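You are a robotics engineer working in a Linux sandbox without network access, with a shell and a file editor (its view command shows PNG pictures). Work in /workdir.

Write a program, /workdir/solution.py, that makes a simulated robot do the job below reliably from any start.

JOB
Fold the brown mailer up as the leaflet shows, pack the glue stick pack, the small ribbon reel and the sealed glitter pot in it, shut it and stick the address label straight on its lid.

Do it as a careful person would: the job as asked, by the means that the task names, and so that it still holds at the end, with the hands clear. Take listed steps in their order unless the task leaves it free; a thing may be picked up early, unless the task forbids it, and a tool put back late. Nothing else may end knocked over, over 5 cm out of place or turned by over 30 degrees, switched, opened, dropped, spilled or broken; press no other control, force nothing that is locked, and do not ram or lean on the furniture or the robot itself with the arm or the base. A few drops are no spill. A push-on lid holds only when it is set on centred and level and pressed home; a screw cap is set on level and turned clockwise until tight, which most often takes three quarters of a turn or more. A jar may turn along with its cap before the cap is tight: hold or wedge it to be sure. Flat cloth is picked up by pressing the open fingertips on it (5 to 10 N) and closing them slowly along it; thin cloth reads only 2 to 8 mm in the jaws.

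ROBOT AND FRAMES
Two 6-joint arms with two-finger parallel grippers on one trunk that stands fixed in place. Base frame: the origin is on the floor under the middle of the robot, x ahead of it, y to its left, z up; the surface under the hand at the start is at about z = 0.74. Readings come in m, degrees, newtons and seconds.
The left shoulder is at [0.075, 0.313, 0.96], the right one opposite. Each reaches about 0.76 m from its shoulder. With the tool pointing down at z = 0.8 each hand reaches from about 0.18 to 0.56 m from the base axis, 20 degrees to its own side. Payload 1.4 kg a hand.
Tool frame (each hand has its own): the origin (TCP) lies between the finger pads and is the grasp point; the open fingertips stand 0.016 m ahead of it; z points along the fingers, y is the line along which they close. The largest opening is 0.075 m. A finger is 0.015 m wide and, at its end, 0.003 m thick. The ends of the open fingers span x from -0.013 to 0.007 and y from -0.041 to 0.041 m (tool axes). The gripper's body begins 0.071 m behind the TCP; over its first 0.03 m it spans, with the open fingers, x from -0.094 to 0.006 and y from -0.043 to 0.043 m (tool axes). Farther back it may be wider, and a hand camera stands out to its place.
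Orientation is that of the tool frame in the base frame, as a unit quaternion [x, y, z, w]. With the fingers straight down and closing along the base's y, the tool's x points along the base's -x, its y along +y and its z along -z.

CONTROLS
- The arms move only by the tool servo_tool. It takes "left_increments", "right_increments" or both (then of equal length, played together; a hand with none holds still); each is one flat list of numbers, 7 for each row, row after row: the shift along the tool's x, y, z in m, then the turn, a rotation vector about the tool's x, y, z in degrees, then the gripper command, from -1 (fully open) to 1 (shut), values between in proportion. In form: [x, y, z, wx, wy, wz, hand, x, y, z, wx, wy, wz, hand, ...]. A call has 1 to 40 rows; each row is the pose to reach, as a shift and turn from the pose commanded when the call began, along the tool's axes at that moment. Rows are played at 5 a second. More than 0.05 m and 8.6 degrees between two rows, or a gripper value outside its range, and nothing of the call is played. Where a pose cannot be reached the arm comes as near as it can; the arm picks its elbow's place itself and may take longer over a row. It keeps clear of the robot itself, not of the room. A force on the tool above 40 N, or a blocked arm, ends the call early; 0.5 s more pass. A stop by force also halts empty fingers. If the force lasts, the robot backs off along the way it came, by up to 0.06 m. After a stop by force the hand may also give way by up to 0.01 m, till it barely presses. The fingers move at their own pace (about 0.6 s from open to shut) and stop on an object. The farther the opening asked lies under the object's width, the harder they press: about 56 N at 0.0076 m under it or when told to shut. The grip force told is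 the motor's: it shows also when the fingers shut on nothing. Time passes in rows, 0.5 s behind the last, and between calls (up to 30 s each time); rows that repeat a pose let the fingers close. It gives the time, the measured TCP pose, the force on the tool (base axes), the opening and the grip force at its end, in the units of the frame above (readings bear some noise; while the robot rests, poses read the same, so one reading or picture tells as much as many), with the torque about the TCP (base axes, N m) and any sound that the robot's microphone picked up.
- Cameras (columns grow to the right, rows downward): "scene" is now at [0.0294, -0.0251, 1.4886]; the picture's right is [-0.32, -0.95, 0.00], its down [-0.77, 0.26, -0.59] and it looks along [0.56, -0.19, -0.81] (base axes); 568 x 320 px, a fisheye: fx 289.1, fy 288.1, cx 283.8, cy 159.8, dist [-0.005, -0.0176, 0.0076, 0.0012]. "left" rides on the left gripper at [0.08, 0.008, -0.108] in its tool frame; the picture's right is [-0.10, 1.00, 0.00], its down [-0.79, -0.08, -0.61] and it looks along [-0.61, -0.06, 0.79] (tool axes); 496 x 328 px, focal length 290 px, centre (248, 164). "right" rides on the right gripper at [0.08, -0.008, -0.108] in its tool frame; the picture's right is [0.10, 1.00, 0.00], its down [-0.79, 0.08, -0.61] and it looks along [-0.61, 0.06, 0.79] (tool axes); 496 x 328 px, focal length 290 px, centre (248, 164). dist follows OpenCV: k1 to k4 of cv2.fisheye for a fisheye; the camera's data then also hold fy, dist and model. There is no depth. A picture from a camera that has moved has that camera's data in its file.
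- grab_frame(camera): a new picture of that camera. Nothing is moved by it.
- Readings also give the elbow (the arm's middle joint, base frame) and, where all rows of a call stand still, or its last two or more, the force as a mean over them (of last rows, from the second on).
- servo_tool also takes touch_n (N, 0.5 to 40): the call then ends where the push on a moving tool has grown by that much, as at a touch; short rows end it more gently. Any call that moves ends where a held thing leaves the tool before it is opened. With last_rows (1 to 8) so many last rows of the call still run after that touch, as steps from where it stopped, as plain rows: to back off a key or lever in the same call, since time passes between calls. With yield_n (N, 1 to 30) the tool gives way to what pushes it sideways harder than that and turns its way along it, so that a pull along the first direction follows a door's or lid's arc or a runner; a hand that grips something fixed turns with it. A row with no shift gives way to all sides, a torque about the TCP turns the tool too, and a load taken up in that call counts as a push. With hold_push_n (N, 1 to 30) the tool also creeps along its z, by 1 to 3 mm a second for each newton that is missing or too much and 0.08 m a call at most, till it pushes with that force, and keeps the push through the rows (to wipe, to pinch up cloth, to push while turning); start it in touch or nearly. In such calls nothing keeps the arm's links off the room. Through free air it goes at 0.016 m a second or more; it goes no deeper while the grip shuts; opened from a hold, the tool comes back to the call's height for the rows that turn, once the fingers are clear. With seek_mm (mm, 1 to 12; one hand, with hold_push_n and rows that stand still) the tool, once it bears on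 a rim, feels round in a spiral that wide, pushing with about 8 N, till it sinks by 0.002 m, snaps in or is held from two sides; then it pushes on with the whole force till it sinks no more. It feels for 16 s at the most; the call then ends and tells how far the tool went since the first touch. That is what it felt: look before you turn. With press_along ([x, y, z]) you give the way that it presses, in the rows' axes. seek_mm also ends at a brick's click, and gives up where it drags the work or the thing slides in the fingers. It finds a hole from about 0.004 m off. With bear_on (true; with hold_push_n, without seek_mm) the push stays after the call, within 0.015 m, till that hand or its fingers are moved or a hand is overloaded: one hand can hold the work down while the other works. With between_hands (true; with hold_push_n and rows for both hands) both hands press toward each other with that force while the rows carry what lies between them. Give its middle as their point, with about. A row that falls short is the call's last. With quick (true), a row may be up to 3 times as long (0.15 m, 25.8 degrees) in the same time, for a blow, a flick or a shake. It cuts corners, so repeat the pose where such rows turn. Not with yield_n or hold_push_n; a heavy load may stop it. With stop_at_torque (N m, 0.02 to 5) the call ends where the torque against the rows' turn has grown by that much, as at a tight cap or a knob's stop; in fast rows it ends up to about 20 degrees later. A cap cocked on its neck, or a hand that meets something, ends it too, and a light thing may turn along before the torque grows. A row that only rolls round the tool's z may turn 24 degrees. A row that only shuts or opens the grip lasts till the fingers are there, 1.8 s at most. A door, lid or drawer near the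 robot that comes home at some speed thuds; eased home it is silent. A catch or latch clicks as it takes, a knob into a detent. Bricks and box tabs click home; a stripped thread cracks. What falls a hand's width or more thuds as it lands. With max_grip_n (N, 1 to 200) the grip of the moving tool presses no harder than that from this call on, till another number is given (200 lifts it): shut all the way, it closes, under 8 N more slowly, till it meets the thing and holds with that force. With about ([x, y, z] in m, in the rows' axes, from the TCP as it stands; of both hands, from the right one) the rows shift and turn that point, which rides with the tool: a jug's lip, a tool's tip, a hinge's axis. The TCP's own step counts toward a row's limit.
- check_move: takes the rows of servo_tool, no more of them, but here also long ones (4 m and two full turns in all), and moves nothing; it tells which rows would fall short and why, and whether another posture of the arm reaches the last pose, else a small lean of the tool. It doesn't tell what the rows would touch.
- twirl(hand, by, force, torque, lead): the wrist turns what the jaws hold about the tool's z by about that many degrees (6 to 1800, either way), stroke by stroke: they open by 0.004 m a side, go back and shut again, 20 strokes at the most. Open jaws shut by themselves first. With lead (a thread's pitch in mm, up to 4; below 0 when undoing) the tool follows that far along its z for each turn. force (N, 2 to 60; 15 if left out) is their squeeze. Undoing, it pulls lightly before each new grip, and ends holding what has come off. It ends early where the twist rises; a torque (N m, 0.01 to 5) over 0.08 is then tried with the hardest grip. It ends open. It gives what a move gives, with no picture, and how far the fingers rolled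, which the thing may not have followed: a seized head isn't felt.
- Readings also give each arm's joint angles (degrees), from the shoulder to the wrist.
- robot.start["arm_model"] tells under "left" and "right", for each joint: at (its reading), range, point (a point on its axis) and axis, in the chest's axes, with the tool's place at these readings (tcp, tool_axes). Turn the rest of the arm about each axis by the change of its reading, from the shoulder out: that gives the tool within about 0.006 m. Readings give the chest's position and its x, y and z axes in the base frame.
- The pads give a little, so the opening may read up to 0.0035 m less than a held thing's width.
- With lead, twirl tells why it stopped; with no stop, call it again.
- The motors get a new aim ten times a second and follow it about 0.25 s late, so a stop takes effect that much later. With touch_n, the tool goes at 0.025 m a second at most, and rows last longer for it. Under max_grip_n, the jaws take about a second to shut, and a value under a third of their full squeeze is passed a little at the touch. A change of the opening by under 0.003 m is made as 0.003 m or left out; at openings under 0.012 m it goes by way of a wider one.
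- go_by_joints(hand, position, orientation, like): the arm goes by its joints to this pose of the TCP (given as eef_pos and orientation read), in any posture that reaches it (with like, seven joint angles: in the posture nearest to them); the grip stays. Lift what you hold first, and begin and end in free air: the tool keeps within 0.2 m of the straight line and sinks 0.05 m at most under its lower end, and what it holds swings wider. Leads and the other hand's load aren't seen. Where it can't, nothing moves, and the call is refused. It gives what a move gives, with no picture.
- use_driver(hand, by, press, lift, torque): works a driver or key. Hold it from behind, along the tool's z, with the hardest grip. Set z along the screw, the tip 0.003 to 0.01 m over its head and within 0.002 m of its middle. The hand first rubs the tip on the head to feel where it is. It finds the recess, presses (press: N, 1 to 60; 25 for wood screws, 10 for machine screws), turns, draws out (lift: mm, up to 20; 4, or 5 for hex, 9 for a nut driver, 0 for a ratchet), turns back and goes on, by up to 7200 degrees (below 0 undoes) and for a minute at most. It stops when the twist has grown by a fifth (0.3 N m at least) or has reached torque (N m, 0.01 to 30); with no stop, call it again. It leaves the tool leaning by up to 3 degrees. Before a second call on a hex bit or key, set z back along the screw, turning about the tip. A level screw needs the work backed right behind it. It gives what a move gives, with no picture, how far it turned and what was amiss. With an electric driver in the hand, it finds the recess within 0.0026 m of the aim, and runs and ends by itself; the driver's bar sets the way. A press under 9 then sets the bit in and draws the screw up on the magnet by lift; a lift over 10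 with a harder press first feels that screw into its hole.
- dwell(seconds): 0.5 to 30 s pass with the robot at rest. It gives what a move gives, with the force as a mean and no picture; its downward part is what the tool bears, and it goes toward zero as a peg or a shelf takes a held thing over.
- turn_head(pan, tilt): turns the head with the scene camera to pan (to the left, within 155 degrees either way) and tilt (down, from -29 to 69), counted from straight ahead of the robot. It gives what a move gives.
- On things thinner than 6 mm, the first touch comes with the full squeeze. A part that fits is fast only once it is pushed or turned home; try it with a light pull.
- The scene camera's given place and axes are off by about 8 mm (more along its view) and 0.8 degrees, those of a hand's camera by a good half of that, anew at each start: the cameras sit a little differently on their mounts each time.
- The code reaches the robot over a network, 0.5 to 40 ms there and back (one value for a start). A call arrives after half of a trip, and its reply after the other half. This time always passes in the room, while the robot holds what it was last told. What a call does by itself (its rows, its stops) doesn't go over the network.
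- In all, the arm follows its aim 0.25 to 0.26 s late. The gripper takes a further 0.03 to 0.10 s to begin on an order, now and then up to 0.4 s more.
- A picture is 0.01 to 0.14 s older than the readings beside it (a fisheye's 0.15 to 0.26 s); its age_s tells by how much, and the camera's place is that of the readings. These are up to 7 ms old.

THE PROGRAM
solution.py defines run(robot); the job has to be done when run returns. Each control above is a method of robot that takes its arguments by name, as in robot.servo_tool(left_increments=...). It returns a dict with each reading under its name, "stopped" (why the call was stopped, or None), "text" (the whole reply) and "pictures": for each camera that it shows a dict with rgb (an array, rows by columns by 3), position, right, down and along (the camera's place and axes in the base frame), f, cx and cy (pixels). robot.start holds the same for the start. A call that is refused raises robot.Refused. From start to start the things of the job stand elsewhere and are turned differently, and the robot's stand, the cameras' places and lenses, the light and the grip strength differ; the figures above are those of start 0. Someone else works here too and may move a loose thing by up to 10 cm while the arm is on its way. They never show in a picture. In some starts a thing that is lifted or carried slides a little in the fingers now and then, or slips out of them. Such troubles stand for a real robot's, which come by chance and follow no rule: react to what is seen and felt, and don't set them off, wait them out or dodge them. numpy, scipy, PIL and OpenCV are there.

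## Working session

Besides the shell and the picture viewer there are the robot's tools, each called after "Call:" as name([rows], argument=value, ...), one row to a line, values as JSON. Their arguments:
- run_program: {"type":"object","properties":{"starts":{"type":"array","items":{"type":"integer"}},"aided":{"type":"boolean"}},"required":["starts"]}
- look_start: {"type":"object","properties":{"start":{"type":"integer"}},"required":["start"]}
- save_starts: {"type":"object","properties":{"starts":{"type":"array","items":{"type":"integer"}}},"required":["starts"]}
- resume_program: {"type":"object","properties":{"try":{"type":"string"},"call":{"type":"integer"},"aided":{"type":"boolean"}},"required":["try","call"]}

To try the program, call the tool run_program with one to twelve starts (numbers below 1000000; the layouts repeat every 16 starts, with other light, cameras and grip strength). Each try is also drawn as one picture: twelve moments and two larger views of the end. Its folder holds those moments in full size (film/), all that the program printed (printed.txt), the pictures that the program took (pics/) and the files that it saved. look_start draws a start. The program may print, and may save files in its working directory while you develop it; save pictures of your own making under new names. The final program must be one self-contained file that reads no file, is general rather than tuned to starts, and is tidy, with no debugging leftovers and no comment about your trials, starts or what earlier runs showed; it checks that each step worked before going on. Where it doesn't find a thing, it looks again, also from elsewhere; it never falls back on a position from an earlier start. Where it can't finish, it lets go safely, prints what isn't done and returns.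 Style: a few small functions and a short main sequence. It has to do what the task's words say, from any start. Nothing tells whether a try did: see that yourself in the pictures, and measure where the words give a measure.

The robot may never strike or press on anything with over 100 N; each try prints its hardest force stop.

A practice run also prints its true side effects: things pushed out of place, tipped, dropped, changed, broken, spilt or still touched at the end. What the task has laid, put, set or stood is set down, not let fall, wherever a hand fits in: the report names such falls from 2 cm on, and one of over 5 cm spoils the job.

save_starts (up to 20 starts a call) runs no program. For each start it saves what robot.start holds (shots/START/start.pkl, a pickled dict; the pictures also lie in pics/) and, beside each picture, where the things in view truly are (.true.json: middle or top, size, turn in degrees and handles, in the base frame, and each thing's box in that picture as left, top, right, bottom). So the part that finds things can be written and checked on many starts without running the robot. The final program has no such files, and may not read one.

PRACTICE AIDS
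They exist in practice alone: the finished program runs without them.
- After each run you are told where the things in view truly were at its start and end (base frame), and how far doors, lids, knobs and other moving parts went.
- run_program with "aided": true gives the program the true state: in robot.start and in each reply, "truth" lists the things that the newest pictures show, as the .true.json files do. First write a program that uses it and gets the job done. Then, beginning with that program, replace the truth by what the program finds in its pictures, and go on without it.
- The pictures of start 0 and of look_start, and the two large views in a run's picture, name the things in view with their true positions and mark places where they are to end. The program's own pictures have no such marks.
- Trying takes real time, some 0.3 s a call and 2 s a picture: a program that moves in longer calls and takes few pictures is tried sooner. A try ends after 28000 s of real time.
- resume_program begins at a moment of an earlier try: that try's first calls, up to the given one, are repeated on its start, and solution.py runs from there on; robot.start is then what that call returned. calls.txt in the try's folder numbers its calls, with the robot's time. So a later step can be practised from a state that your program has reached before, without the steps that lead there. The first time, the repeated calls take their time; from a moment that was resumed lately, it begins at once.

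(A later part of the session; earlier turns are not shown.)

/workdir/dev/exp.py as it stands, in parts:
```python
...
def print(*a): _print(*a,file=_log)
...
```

```bash
cd /workdir && cat dev/debug.py && echo ------- && cat dev/r27.py && echo ------ && cat dev/lab.py && echo ------ && cat dev/r26.py && echo ----- && cat mk.sh lg.sh && cat dev/k24.py && ls dev
```

```text
# ================================================================ DEBUG (not part of the final program)
import pickle, time, traceback, os, glob, builtins
np.set_printoptions(precision=1, suppress=True, linewidth=200)
_log = open('log.txt', 'w', buffering=1)
def log(*a, **k): builtins.print(*a, file=_log, **k)
def fmt(v): return '(' + ' '.join(f'{x:.0f}' for x in v) + ')'
def short(n): return n.replace('brown mailer ', '').replace(' wall', '').replace('lid wing', 'wing').replace('tuck ', '')
def tiny(n): return n.replace('right ', 'R').replace('left ', 'L').replace(' ear', 'E')
class Proxy:
    def __init__(s, robot): s.r = robot; s.start = robot.start; s.Refused = robot.Refused; s.calls = 0; s.T = {}; s.seen = []; s.note(robot.start); s.t0 = time.time(); s.time = 0
    def note(s, r):
        if r.get('truth'): s.seen = [short(t['name']) for t in r['truth']]
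        for t in r.get('truth') or []: s.T[short(t['name'])] = t
        s.time = r.get('time_s', 0)
    def __getattr__(s, name):
        def call(**kw):
            s.calls += 1; r = getattr(s.r, name)(**kw); s.note(r)
            extra = [l for l in r.get('text', '').split('\n') if l and not l.startswith(('left_', 'right_', 'time_s', 'chest', 'head', 'left joints', 'right joints', 'stops so far'))]
            if extra and name != 'grab_frame': log('   >>', ' | '.join(extra)[:300])
            return r
        return call
    shown = {}
    def changed(s):
        o = [n for n in sorted(s.T) if 'now' in s.T[n] and abs(s.T[n]['now'] - s.shown.get(n, 0)) > 0.9]
        s.shown.update({n: s.T[n]['now'] for n in o})
        return ' '.join(f"{tiny(n)}={s.T[n]['now']:.0f}" for n in o)
    def angles(s):
        m = s.T.get('brown mailer')
        if not m: return ''
        return f"{fmt(1000 * np.array(m['centre']))} {m['yaw']:.0f} t{m['tilt']} " + s.changed()
_move, _view, _take, _wait = Rig.move, Rig.view, Estimate.take_in, Rig.wait
_shots = []
def _dbg_move(rig, paths, *a, **k):
    who = [f.name for f in traceback.extract_stack()[:-1] if not f.name.startswith(('_', '<'))][-1]
    try: _move(rig, paths, *a, **k)
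    except Trouble as t:
        log('   !!', t, {h: [round(rig.command(h, w)[1]) for w in ws] for h, ws in paths.items()}); raise
    finally:
        m = rig.mailer(); o = f'{rig.robot.calls} {who}:'
        for h, ws in paths.items():
            tip = rig.pose(h)[0]
            o += f" {h[0]}{fmt(m.axes.T @ (tip - m.origin) * 1000)} e{fmt(m.axes.T @ (tip - ws[-1].tip) * 1000)} F{fmt(m.axes.T @ rig.reply[h + '_contact_force'])} w{rig.width(h) * 1000:.0f}" + (f"/{rig.reply[h + '_finger_force']:.0f}N" if rig.reply[h + '_finger_force'] > 1 and rig.width(h) > 0.0008 else '')
        if who != 'park': log(o, '|', rig.robot.angles())
_grip = Rig.grip
def _dbg_grip(rig, hand, opening, **k):
    w = _grip(rig, hand, opening, **k); m = rig.mailer()
    log(f"{rig.robot.calls} grip {hand[0]}{fmt(m.axes.T @ (rig.pose(hand)[0] - m.origin) * 1000)} F{fmt(m.axes.T @ rig.reply[hand + '_contact_force'])} w{w * 1000:.1f}/{rig.reply[hand + '_finger_force']:.0f}N |", rig.robot.angles()); return w
Rig.grip = _dbg_grip
def _dbg_wait(rig, s):
    _wait(rig, s)
    if s > 0.6: log(rig.robot.calls, 'wait', s, '|', rig.robot.angles())
def _dbg_view(rig, camera):
    v = _view(rig, camera); global _rig; _rig = rig
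    pickle.dump(dict(name=camera, picture=v.picture, poses=v.poses, openings=v.openings, state=rig.known.state.copy(), covariance=rig.known.covariance.copy(), truth=dict(rig.robot.T), seen=rig.robot.seen), open(f'view{rig.robot.calls:04d}.pkl', 'wb'))
    return v
def _dbg_take(known, view):
    before = known.state.copy(); ok = _take(known, view); f = support(known.state, view); o = ''
    if view.name in SIDE:
        rel = lambda st: Place(st[POSE]).axes.T @ (as_it_is(view.name, st[ARM[view.name]], *view.poses[view.name])[0] - Place(st[POSE]).origin) * 1000
        o = f'dtip{fmt(rel(known.state) - rel(before))}'
    log(f'{_rig.robot.calls}   look {view.name} {"ok" if ok else "FAIL"} n{len(f)} {f.mean() if len(f) else 0:.2f} {o} {fmt(known.pose * [1000, 1000, 1])}', ' '.join(f'{tiny(c)}={known.angle(c):.0f}~{known.spread(c):.0f}' for c in CREASES if abs(known.angle(c)) > 2.5), '|', _rig.robot.angles())
    return ok
Rig.move, Rig.view, Estimate.take_in, Rig.wait = _dbg_move, _dbg_view, _dbg_take, _dbg_wait
def mark(rig, name):
    pickle.dump(dict(calls=rig.robot.calls, T=rig.robot.T, state=rig.known.state, covariance=rig.known.covariance, rig={k: v for k, v in vars(rig).items() if k not in ('robot', 'reply', 'known', 'room')}, room=vars(rig.room) if getattr(rig, 'room', None) else None), open(f'mark_{name}.pkl', 'wb'))
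    log(f'== {name}: call {rig.robot.calls}, t={rig.robot.time:.0f} s, real {time.time() - rig.robot.t0:.0f} s')
def begin(robot, run=None, name=None):
    rig = Rig(Proxy(robot))
    if run:
        d = pickle.load(open(glob.glob(f'/workdir/runs/{run}*/mark_{name}.pkl')[0], 'rb'))
        if d.get('room'): rig.room = Room.__new__(Room); vars(rig.room).update(d['room'])
        vars(rig).update(d['rig']); rig.known.state, rig.known.covariance, rig.robot.calls = d['state'], d['covariance'], d['calls']; rig.robot.T = {**d['T'], **rig.robot.T}
    return rig
def run(robot):
    try: test(robot)
    except Exception: log(traceback.format_exc()[-900:])
def cheat(rig):
    for c in CREASES:
        t = rig.robot.T.get(c) or rig.robot.T.get(c.replace(' top', ' top'))
        if t and 'now' in t: rig.known.expect(c, t['now'], 1.5)
TRUE = {'glue stick pack': 'glue stick pack', 'ribbon reel': 'small ribbon reel', 'glitter pot': 'sealed glitter pot', 'label': 'address label'}
_spot = Rig.spot
def _dbg_spot(rig, camera, thing, *a, **k):
    s = _spot(rig, camera, thing, *a, **k); t = rig.robot.T.get(TRUE[thing.name])
    log(f'{rig.robot.calls}   spot {camera} {thing.name}:', s and f'{fmt(s.centre * 1000)} y{s.yaw:.1f} f{s.fit:.2f}', t and f"| {fmt(np.array(t['centre']) * 1000)} y{t['yaw']:.0f} t{t['tilt']}"); return s
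Rig.spot = _dbg_spot
def items(rig):
    m = rig.robot.T.get('brown mailer')
    if m:
        p = Place([*m['centre'][:2], m['yaw']])
        log('   items', ' '.join(f"{k.split()[-1]}{fmt(p.axes.T @ (t['centre'] - p.origin) * 1000)} y{wrap(t['yaw'] - m['yaw']):.0f} t{t['tilt']}" for k in TRUE.values() for t in [rig.robot.T.get(k)] if t))
-------
def test(robot):
    rig = begin(robot, '088', 'pack')
    for thing in REEL, POT:
        for _ in range(3):
            try: lean = pick(rig, thing); break
            except Trouble as t: log(t)
        log('lean', lean)
        lay_in(rig, thing, lean); rig.view('left'); park(rig, 'left'); locate(rig); items(rig)
        mark(rig, thing.name.split()[-1])
------
def pincer(place, dip, swing):
    return spin(-dip * place.u) @ spin(swing * Z) @ frame(place.v, -place.u)
def show(rig, txt=''):
    l = rig.robot.T['address label']; tip, R = rig.pose('right')
    log('   label', txt, 'address label' in rig.robot.seen, fmt(np.array(l['centre']) * 1000), l['yaw'], 't', l['tilt'], l['size'], l['foot_top_z'], 'tip', fmt(tip * 1000), 'rel', fmt(R.T @ (l['centre'] - tip) * 1000))
------
def test(robot):
    rig = begin(robot, '086', 'peeled')
    m = rig.mailer(); top = 0.0555
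    way = lambda v, h, dip, opening=0.: Way(m.at(0.024, v, top + h) + opening / 2 * spin(-dip * m.u) @ Z, pincer(m, dip, 25), opening, step=0.005)
    for a in (-0.016, 0.04, 28), (-0.016, 0.031, 28), (-0.019, 0.02, 28), (-0.022, 0.01, 28), (-0.0225, 0.005, 28):
        rig.move({'right': [way(*a)]}); rig.view('right'); show(rig)
    hold = touching(m.at(0.02, 0.018, top), m.tool(-30, 0, 270))
    come_down(rig, {'left': hold}); rig.view('left')
    press(rig, 'left', hold, 6); rig.view('left'); show(rig)
    mark(rig, 'laid')
    rig.move({'right': [way(-0.0225, 0.005, 28, 0.014)]}); rig.view('right'); show(rig)
    for v in -0.03, -0.04, -0.06:
        rig.move({'right': [way(v, 0.005, 28, 0.014)]}); rig.view('right'); show(rig)
    let_go(rig, {'left': hold}); rig.view('left'); rig.view('right'); show(rig)
    park(rig, *SIDE); rig.view('scene'); show(rig)
    mark(rig, 'stuck')
-----
#!/bin/bash
cd /workdir; cat src/[1-8]*.py dev/debug.py "$@" > solution.py; python3 -c "import ast;ast.parse(open('solution.py').read())"
#!/bin/bash
d=$(ls -d /workdir/runs/${1}* | tail -1); echo $d; cat $d/log.txt | sed -E "s/ 74[01]\) / /; s/ t0 / /" | cut -c1-${2:-150}
exec(open('/workdir/dev/kit.py').read())
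for lid in -20,-32:
  BOX={'front':89,'back':90,'front ear':89,'back ear':89,'outer':90,'top':90,'inner':90,'wing':91,'lid':lid,'flap':56}
  rig=posed(0.39,-0.03,-90,**BOX); m=rig.mailer()
  for name,D,u,v in ('reel',0.054,-0.024,-0.012),('pot',0.04,0.034,-0.015):
    for lean in 12,17,22:
      for turn in 0,10,20:
        R=leaning(-90+270+turn*np.sign(u),lean); gs=[]
        for uu,vv,w,op in (u/2,-0.004,0.07,D),(u/2,-0.004,0.032,D),(u,v-0.006,0.027,D),(u,v-0.006,0.005,D),(u,v,0.005,D+0.007),(u,v-0.003,0.03,D+0.007),(u/2,v,0.07,D+0.007):
            gs.append(gaps(rig,{'left':Way(m.at(uu,vv+0.002,w),R,op)},BOX))
        print(lid,name,lean,turn,worst(gs,4))
armov.py
base0.py
box.py
cal1.py
cal2.py
cal24.pkl
cal3.py
cal4.py
cam.py
core.py
debug.py
e1.py
e10.py
e11.py
e12.py
e13.py
e14.py
e15.py
e16.py
e17.py
e18.py
e19.py
e2.py
e20.py
e3.py
e4.py
e5.py
e6.py
e7.py
e8.py
e9.py
edges.py
exp.py
fit_arms.py
fit_arms2.py
fit_arms3.py
fit_trunk.py
fric.py
hand.py
k1.py
k10.py
k11.py
k12.py
k13.py
k14.py
k15.py
k16.py
k17.py
k18.py
k19.py
k2.py
k20.py
k21.py
k22.py
k23.py
k24.py
k3.py
k4.py
k5.py
k6.py
k7.py
k8.py
k9.py
kit.py
lab.py
lay.py
layouts.pkl
lib.py
mont.py
ov.py
p1.py
plan.py
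plot.py
prim.py
prim2.py
r1.py
r10.py
r11.py
r12.py
r13.py
r14.py
r15.py
r16.py
r17.py
r18.py
r19.py
r2.py
r20.py
r21.py
r22.py
r23.py
r24.py
r25.py
r26.py
r27.py
r3.py
r4.py
r5.py
r6.py
r7.py
r8.py
r9.py
rect.py
side.py
t1.py
t2.py
t3.py
t4.py
t5.py
trunkpts.pkl
vis0.py
```

```bash
cd /workdir && cat dev/kit.py && cat dev/lib.py
```

```text
exec(open('/workdir/dev/lib.py').read())
DIST=[cv2.distanceTransform(np.uint8(np.pad(PANEL_MAP,200,constant_values=-1)!=k),cv2.DIST_L2,5)/1000 for k in range(len(NAMES))]
def panel_distance(k,P):
    c=np.int32(np.clip(np.round(P[:,:2]*1000+500),0,999))
    return np.hypot(DIST[k][c[:,1],c[:,0]],np.abs(P[:,2]-0.0015))-0.0015
def tiny(n): return n.replace('right ', 'R').replace('left ', 'L').replace(' ear', 'E')
import functools,itertools
@functools.lru_cache(None)
def finger_points(opening):
    """surface points of both fingers, tip frame (mm)"""
    P=[]
    for d in np.arange(0,72,3.):
        t=np.interp(d,(0,20,40,65,72),(3,8,16,27,30)); x0=max(-10-d,-80)
        for x in np.linspace(x0,5,max(3,int((5-x0)/4))):
            tt=t*np.interp(x,(x0,x0+1+0.4*d),(0.5,1))
            for y in np.linspace(0,tt,max(2,int(tt/4))): P+=[(x,s*(y+500*opening),-d) for s in (-1,1)]
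    return np.array(P)/1000
def solids(hand,way):
    B=arm_balls(hand,way.tip,way.R,way.opening)[18:]
    F=way.tip+finger_points(way.opening)@way.R.T
    return np.vstack([np.c_[F,np.zeros(len(F))],B]),len(F)
def angles_of(d): return [d.get(n,d.get(n.split(' ',1)[-1] if ' ' in n else n,0)) for n in CREASES]
def gaps(rig,ways,ang,skip=(),near_tip=0.0):
    g={}; R,t,_=fold(rig.known.pose,angles_of(ang)); S={}
    for h,w in ways.items():
        S[h],nf=solids(h,w); s=S[h]; k=h[0]+':'
        g[k+'joint']=rig.command(h,w)[1]
        g[k+'stand']=1000*np.min(np.hypot(np.maximum(s[:,0]-0.15,0),np.maximum(s[:,2]-0.85,0))-s[:,3])-15
        far=np.linalg.norm(s[:,:3]-w.tip,axis=1)>0.03+w.opening/2
        g[k+'table']=1000*np.min(s[far,2]-s[far,3]-TABLE)
        for n,Q,tt in zip(NAMES,R,t):
            if (h[0],n) in skip: continue
            d=panel_distance(NAMES.index(n),(s[:,:3]-tt)@Q)-s[:,3]
            if n=='base' or abs(Q[2,2])>0.999 and abs(tt[2]-TABLE)<0.004: continue
            g[k+tiny(n)]=1000*d.min()
    if len(S)==2:
        a,b=[np.vstack([x[:-29:9],x[-29:]]) for x in S.values()]; D=np.linalg.norm(a[:,None,:3]-b[None,:,:3],axis=2)-a[:,None,3]-b[None,:,3]; g['hands']=1000*D.min()
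        C={h:forward(h,rig.command(h,w)[0]) for h,w in ways.items()}
        g['j5']=1000*np.linalg.norm(C['left'][3][4]-C['right'][3][4])-155
        Bc={h:arm_balls(h,*C[h][:2],0.) for h in ways}
        g['wrists']=1000*min(np.min(np.linalg.norm(Bc[a][-12:,None,:3]-Bc[b][None,18:,:3],axis=2)-Bc[b][None,18:,3]) for a,b in (('left','right'),('right','left')))-75
    return g
def worst(gs,k=5):
    m={}
    for g in gs:
        for n,v in g.items(): m[n]=min(m.get(n,1e9),v)
    return ' '.join(f'{n}={v:.0f}' for v,n in sorted((v,n) for n,v in m.items())[:k])
def score(gs): return min(min(g.values()) for g in gs)
def draw(rig,ways,ang,views=((-90,0),(0,0),(-90,89)),sc=900,size=(330,330)):
    out=[]; R,t,_=fold(rig.known.pose,angles_of(ang)); c=rig.mailer().at(0,0,0.09)
    for az,el in views:
        f=-np.array([cosd(el)*sind(az),cosd(el)*cosd(az),sind(el)]); r=unit(np.cross(f,Z)); d=np.cross(f,r); im=np.full((*size[::-1],3),255,np.uint8)
        px=lambda P:(np.c_[(P-c)@r,(P-c)@d]*sc+np.array(size)/2).astype(np.int32)
        for n,Q,tt in zip(NAMES,R,t): cv2.polylines(im,[px(PANELS[n].outline@Q.T+tt)],True,(20,90,160),1,cv2.LINE_AA)
        for (h,w),col in zip(ways.items(),((200,0,0),(0,150,0))):
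            S=solids(h,w)[0]
            for q,s in zip(px(S[:,:3]),S[:,3]): cv2.circle(im,tuple(int(v) for v in q),int(s*sc),col,1,cv2.LINE_AA)
        out.append(im)
    return out
def posed(x=0.39,y=-0.03,yaw=-90,**ang):
    rig=fake_rig(); rig.known.state[POSE]=x,y,yaw; rig.known.state[ANGLES]=angles_of({k.replace('_',' '):v for k,v in ang.items()}); return rig
def envelope(rig,hand,way):
    """clearance from things beside the blank: low on the left, feeder on the right"""
    s=solids(hand,way)[0]; m=rig.mailer(); q=(s[:,:3]-m.origin)@m.axes
    return 1000*min(np.min(np.hypot(np.maximum(0.25-q[:,0],0),np.maximum(q[:,2]-0.078,0))-s[:,3]),np.min(np.hypot(np.maximum(q[:,0]+0.22,0),np.maximum(q[:,2]-0.04,0))-s[:,3]))
def intrusion(rig,hand,way,ang,name,side=-1,beyond=0.012):
    """signed clearance (mm) of the finger, but for its tip, from the given side of a panel"""
    R,t,_=fold(rig.known.pose,angles_of(ang)); k=NAMES.index(name); s=solids(hand,way)[0]
    s=s[(np.linalg.norm(s[:,:3]-way.tip,axis=1)>beyond+way.opening/2)&(s[:,3]==0)]; P=(s[:,:3]-t[k])@R[k]
    over=(panel_at(P)==k)&(side*(P[:,2]-0.0015)>-0.02)
    return 1000*np.min(side*(P[over,2]-0.0015)-0.0015,initial=0.05)
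def optimise(f,x0,sig,n=300,seed=0):
    rng=np.random.default_rng(seed); x=np.array(x0,float); best=f(x)
    for i in range(n):
        y=x+np.array(sig)*rng.normal(size=len(x))*(rng.random(len(x))<0.5)*(1-0.8*i/n); v=f(y)
        if v>best: x,best=y,v
    return x,best
def soft(gs):
    m={}
    for g in gs:
        for n,v in g.items(): m[n]=min(m.get(n,1e9),v)
    v=np.array(list(m.values())); return -4*np.log(np.exp(-np.clip(v,-100,60)/4).sum())
import glob,pickle,time,sys
for f in sorted(glob.glob('/workdir/src/[1-8]*.py')): exec(open(f).read())
np.set_printoptions(precision=2,suppress=True,linewidth=220)
def read_pose(r,h):
    R=Rotation.from_quat(r[h+'_orientation']).as_matrix(); return np.array(r[h+'_eef_pos'])+TIP*R[:,2],R
def view_of(s):
    r=s['read']; return make_view(s['cam'],s['pic'],{h:read_pose(r,h) for h in SIDE},{h:r[h+'_grip_width'] for h in SIDE})
def overlay(state,view,sc=1,gamma=0.7):
    im=np.clip(255*(view.picture['rgb'][...,::-1]/255.)**gamma,0,255).astype(np.uint8)
    im=cv2.resize(im,None,fx=sc,fy=sc,interpolation=cv2.INTER_CUBIC)
    px=visible_edges(state,view).pixels; f=support(state,view)
    for p,k in zip(px,f): cv2.circle(im,tuple(int(round((v+.5)*sc-.5)) for v in p),1,(0,255,0) if k>0.4 else (0,0,255),-1)
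    return im
def sheet(ims,cols,name='a'):
    H=max(i.shape[0] for i in ims); W=max(i.shape[1] for i in ims)
    ims=[np.pad(i,((0,H-i.shape[0]),(0,W-i.shape[1]),(0,0))) for i in ims]
    while len(ims)%cols: ims.append(0*ims[0])
    cv2.imwrite(f'/workdir/v/{name}.png',np.vstack([np.hstack(ims[i:i+cols]) for i in range(0,len(ims),cols)]))
def load_view(f):
    d=pickle.load(open(f,'rb')); return make_view(d['name'],d['picture'],d['poses'],d['openings']),d
def fake_rig(state=None):
    r=Rig.__new__(Rig); r.known=Estimate()
    if state is not None: r.known.state=state.copy()
    return r
```

```bash
cd /workdir && ./lg.sh 090 190 | head -70; cat runs/090*/printed.txt | head -30
```

```text
/workdir/runs/090_start9
300 arrive: l(-537 -190 213) e(0 4 3) F(-1 1 0) w39 | (396 -19 -91 back=89 flap=54 front=90 LbackE=89 LfrontE=89 Linner=91 Louter=90 Ltop=88 Lwing=91 lid=-18 RbackE=89 RfrontE=89 Rinner=93 R
301   spot scene ribbon reel: (507 285 763) y-64.5 f0.86 | (495 286 764) y36 t0
302 arrive: l(-307 69 99) e(-0 -4 -4) F(-1 -3 -1) w74 | (396 -19 -91 
303   spot left ribbon reel: (503 286 766) y-90.0 f0.92 | (495 286 764) y36 t0
304 arrive: l(-307 73 103) e(1 3 0) F(1 3 -0) w74 | (396 -19 -91 
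305   spot left ribbon reel: (505 286 764) y-90.1 f0.95 | (495 286 764) y36 t0
306 pick: l(-308 98 19) e(0 1 3) F(-0 -1 0) w74 | (396 -19 -91 
307 grip l(-308 100 20) F(0 0 -1) w0.0/0N | (396 -19 -91 
308 grip l(-308 99 19) F(-0 1 -0) w74.8/0N | (396 -19 -91 
the ribbon reel was missed
309 arrive: l(-534 -196 212) e(3 -2 2) F(3 -2 -1) w75 | (396 -19 -91 
310   spot scene ribbon reel: (550 373 760) y-45.0 f0.77 | (535 372 764) y43 t0
311 arrive: l(-390 115 105) e(2 0 2) F(-0 1 -0) w75 | (396 -19 -91 
312   spot left ribbon reel: (548 374 763) y-90.0 f0.94 | (535 372 764) y43 t0
313 pick: l(-398 140 15) e(-1 2 -1) F(1 -5 0) w75 | (396 -19 -91 
314 grip l(-399 141 15) F(1 -3 0) w52.7/18N | (396 -19 -91 
315 arrive: l(-400 138 89) e(-3 -0 -2) F(0 1 -1) w53/18N | (396 -19 -91 
lean 22
316 arrive: l(-27 -17 72) e(-1 -1 -3) F(-1 -1 -0) w53/18N | (396 -19 -91 
318 lay_in: l(-27 -14 18) e(-1 2 14) F(-2 -3 9) w53/18N | (392 -18 -90 Lwing=87
319 grip l(-28 -16 4) F(-0 0 3) w61.5/0N | (393 -15 -90 Lwing=82
320 arrive: l(-25 -79 90) e(1 1 0) F(3 2 -1) w62 | (393 -15 -90 Lwing=80
322 arrive: l(-318 -160 190) e(-1 0 0) F(0 2 -0) w62 | (393 -15 -90 
323   look scene ok n342 0.75  (402 -17 -90) front=88~1 back=90~1 lid=-24~1 flap=57~6 LfrontE=89~2 LbackE=89~2 Louter=90~1 Ltop=88~1 Linner=90~1 Lwing=87~1 RfrontE=90~1 RbackE=89~1 Router=90
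   items pack(0 29 12) y-180 reel(-26 -22 30) y126 t41 pot(-420 55 25) y-124 t0 label(284 81 75) y-24 t0
== reel: call 323, t=0 s, real 88 s
324 arrive: l(-533 -184 209) e(4 -1 -1) F(2 -1 0) w62 | (393 -15 -90 
325   spot scene glitter pot: (457 402 762) y-48.9 f0.94 | (448 405 765) y146 t0
326 arrive: l(-417 35 105) e(-3 -2 0) F(1 -3 -0) w75 | (393 -15 -90 
327   spot left glitter pot: (458 407 761) y-90.0 f0.99 | (448 405 765) y146 t0
328 arrive: l(-420 41 107) e(-1 3 2) F(1 -2 -0) w75 | (393 -15 -90 
329   spot left glitter pot: (458 408 761) y-90.0 f0.98 | (448 405 765) y146 t0
330 pick: l(-424 58 15) e(1 0 -1) F(0 -1 -0) w69 | (393 -15 -90 
331 grip l(-423 60 14) F(1 -1 -1) w39.1/19N | (393 -15 -90 
332 arrive: l(-423 58 89) e(2 1 -2) F(1 -3 -1) w39/19N | (393 -15 -90 
lean 22
333 arrive: l(29 -20 72) e(-5 -2 -3) F(0 -1 1) w39/19N | (393 -15 -90 
335 lay_in: l(35 -19 6) e(1 -1 2) F(0 -1 2) w39/19N | (393 -16 -89 lid=-17 Rwing=72
336 grip l(35 -19 5) F(-0 -1 2) w47.9/0N | (393 -16 -89 
337 arrive: l(39 -79 88) e(5 1 -2) F(5 2 -1) w48 | (393 -16 -89 
339 arrive: l(-319 -154 192) e(-2 -2 2) F(0 2 0) w48 | (393 -16 -89 
340   look scene ok n298 0.67  (402 -17 -89) front=88~1 back=90~1 lid=-23~1 flap=57~6 LfrontE=89~2 LbackE=89~2 Louter=90~1 Ltop=88~1 Linner=90~1 Lwing=87~1 RfrontE=90~1 RbackE=89~1 Router=90
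   items pack(-0 29 12) y179 reel(-28 -22 29) y124 t40 pot(34 -26 16) y-139 t0 label(284 76 75) y-25 t0
== pot: call 340, t=0 s, real 151 s
```

```bash
cd /workdir && python3 - <<'E'
import pickle,glob
for f in sorted(glob.glob('runs/087*/mark_*.pkl')):
    d=pickle.load(open(f,'rb')); print(f,d['calls']); 
    for k in d['T']:
        if 'label' in k or k=='brown mailer' or 'feeder' in k or 'disp' in k: print(k,d['T'][k])
print(list(d['T']))
E
ls runs/087*; tail -20 runs/087*/printed.txt; cat dev/t4.py | head -40; cat dev/r25.py
```

```text
runs/087_start9/mark_laid.pkl 335
brown mailer {'name': 'brown mailer', 'centre': [0.39, -0.021, 0.741], 'size': [0.176, 0.103, 0.003], 'yaw': -90.0, 'tilt': 0, 'foot_top_z': [0.74, 0.743]}
address label {'name': 'address label', 'centre': [0.393, -0.047, 0.801], 'size': [0.05, 0.075, 0.0], 'yaw': -90.0, 'tilt': 3, 'foot_top_z': [0.794, 0.808]}
label feeder {'name': 'label feeder', 'centre': [0.516, -0.317, 0.777], 'size': [0.12, 0.118, 0.075], 'yaw': -114.0, 'tilt': 0, 'foot_top_z': [0.74, 0.815]}
['brown mailer', 'glue stick pack', 'inside', 'small ribbon reel', 'sealed glitter pot', 'address label', 'label feeder', 'right inner', 'right top', 'order parts board', 'right back ear', 'right outer', 'right wing', 'right front ear', 'back', 'front', 'left outer', 'left back ear', 'left front ear', 'lid', 'left top', 'left inner', 'left wing', 'flap', 'order leaflet']
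calls.txt
film
film.png
log.txt
mark_laid.pkl
pics
printed.txt
solution.py
view0323.pkl
view0325.pkl
view0327.pkl
view0329.pkl
view0331.pkl
view0333.pkl
view0335.pkl
view0337.pkl
view0339.pkl
view0341.pkl
exec(open('/workdir/dev/lib.py').read())
v,d=load_view(sys.argv[1]); th=eval(sys.argv[2]); near=np.array(eval(sys.argv[3])); reach=0.09; camera=true_camera(d['state'],v)[0]
cells = np.stack(np.meshgrid(*[np.arange(0, 2 * reach, 0.001)] * 2), -1) + near[:2]-reach
pixels = np.float32(project(v.picture, camera, np.dstack([cells, np.full(cells.shape[:2], near[2])])))
rgb=cv2.remap(np.float32(v.picture['rgb']), pixels, None, cv2.INTER_LINEAR); red, green, blue = cv2.split(np.log(rgb + 8))
g=lambda m:np.dstack([np.clip(m,0,255).astype(np.uint8)]*3)
sheet([np.uint8(rgb[...,::-1]),g(th.tint(red-green,green-blue)*255),g((red-green)*400),g((red-blue)*400)]+[g(m*255) for m in list(white_masks(red,blue))[-3:]],7)
print((red-green)[90,30:150:6],(red-blue)[90,30:150:6],sep='\n')
def test(robot):
    rig = begin(robot, '084', 'shut')
    T = rig.robot.T
    l = T['address label']; p = Place([*l['centre'][:2], l['yaw']])
    off = np.r_[rig.known.pose[:2] - T['brown mailer']['centre'][:2], 0]
    log(off)
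    R = pincer(p, 25, 25)
    w = Way(p.at(0.004, -0.0235, 0.074) + off, R, 0.03, step=0.01)
    side = Way(p.at(-0.10, -0.02, 0.12), p.tool(-50, -10, 270), OPEN)
    b = backed(w, 0.04)
    rig.arrive({'right': [raised(b, 0.05)._replace(step=0.04), b]}); rig.view('right'); show(rig)
    rig.arrive({'right': [w]}); rig.view('right'); show(rig)
    rig.grip('right', 0); rig.view('right'); show(rig)
    for h in 0.01, 0.025, 0.05:
        rig.move({'right': [Way(w.tip + h * Z - 0.2 * h * p.v, R, 0., step=0.005)]}); rig.view('right'); show(rig)
    m = rig.mailer()
    rig.arrive({'right': [Way(m.at(0.02, -0.0235, 0.125), pincer(m, 25, 25), 0., step=0.02)]}); rig.view('right'); show(rig)
    rig.view('scene')
    mark(rig, 'peeled')
```

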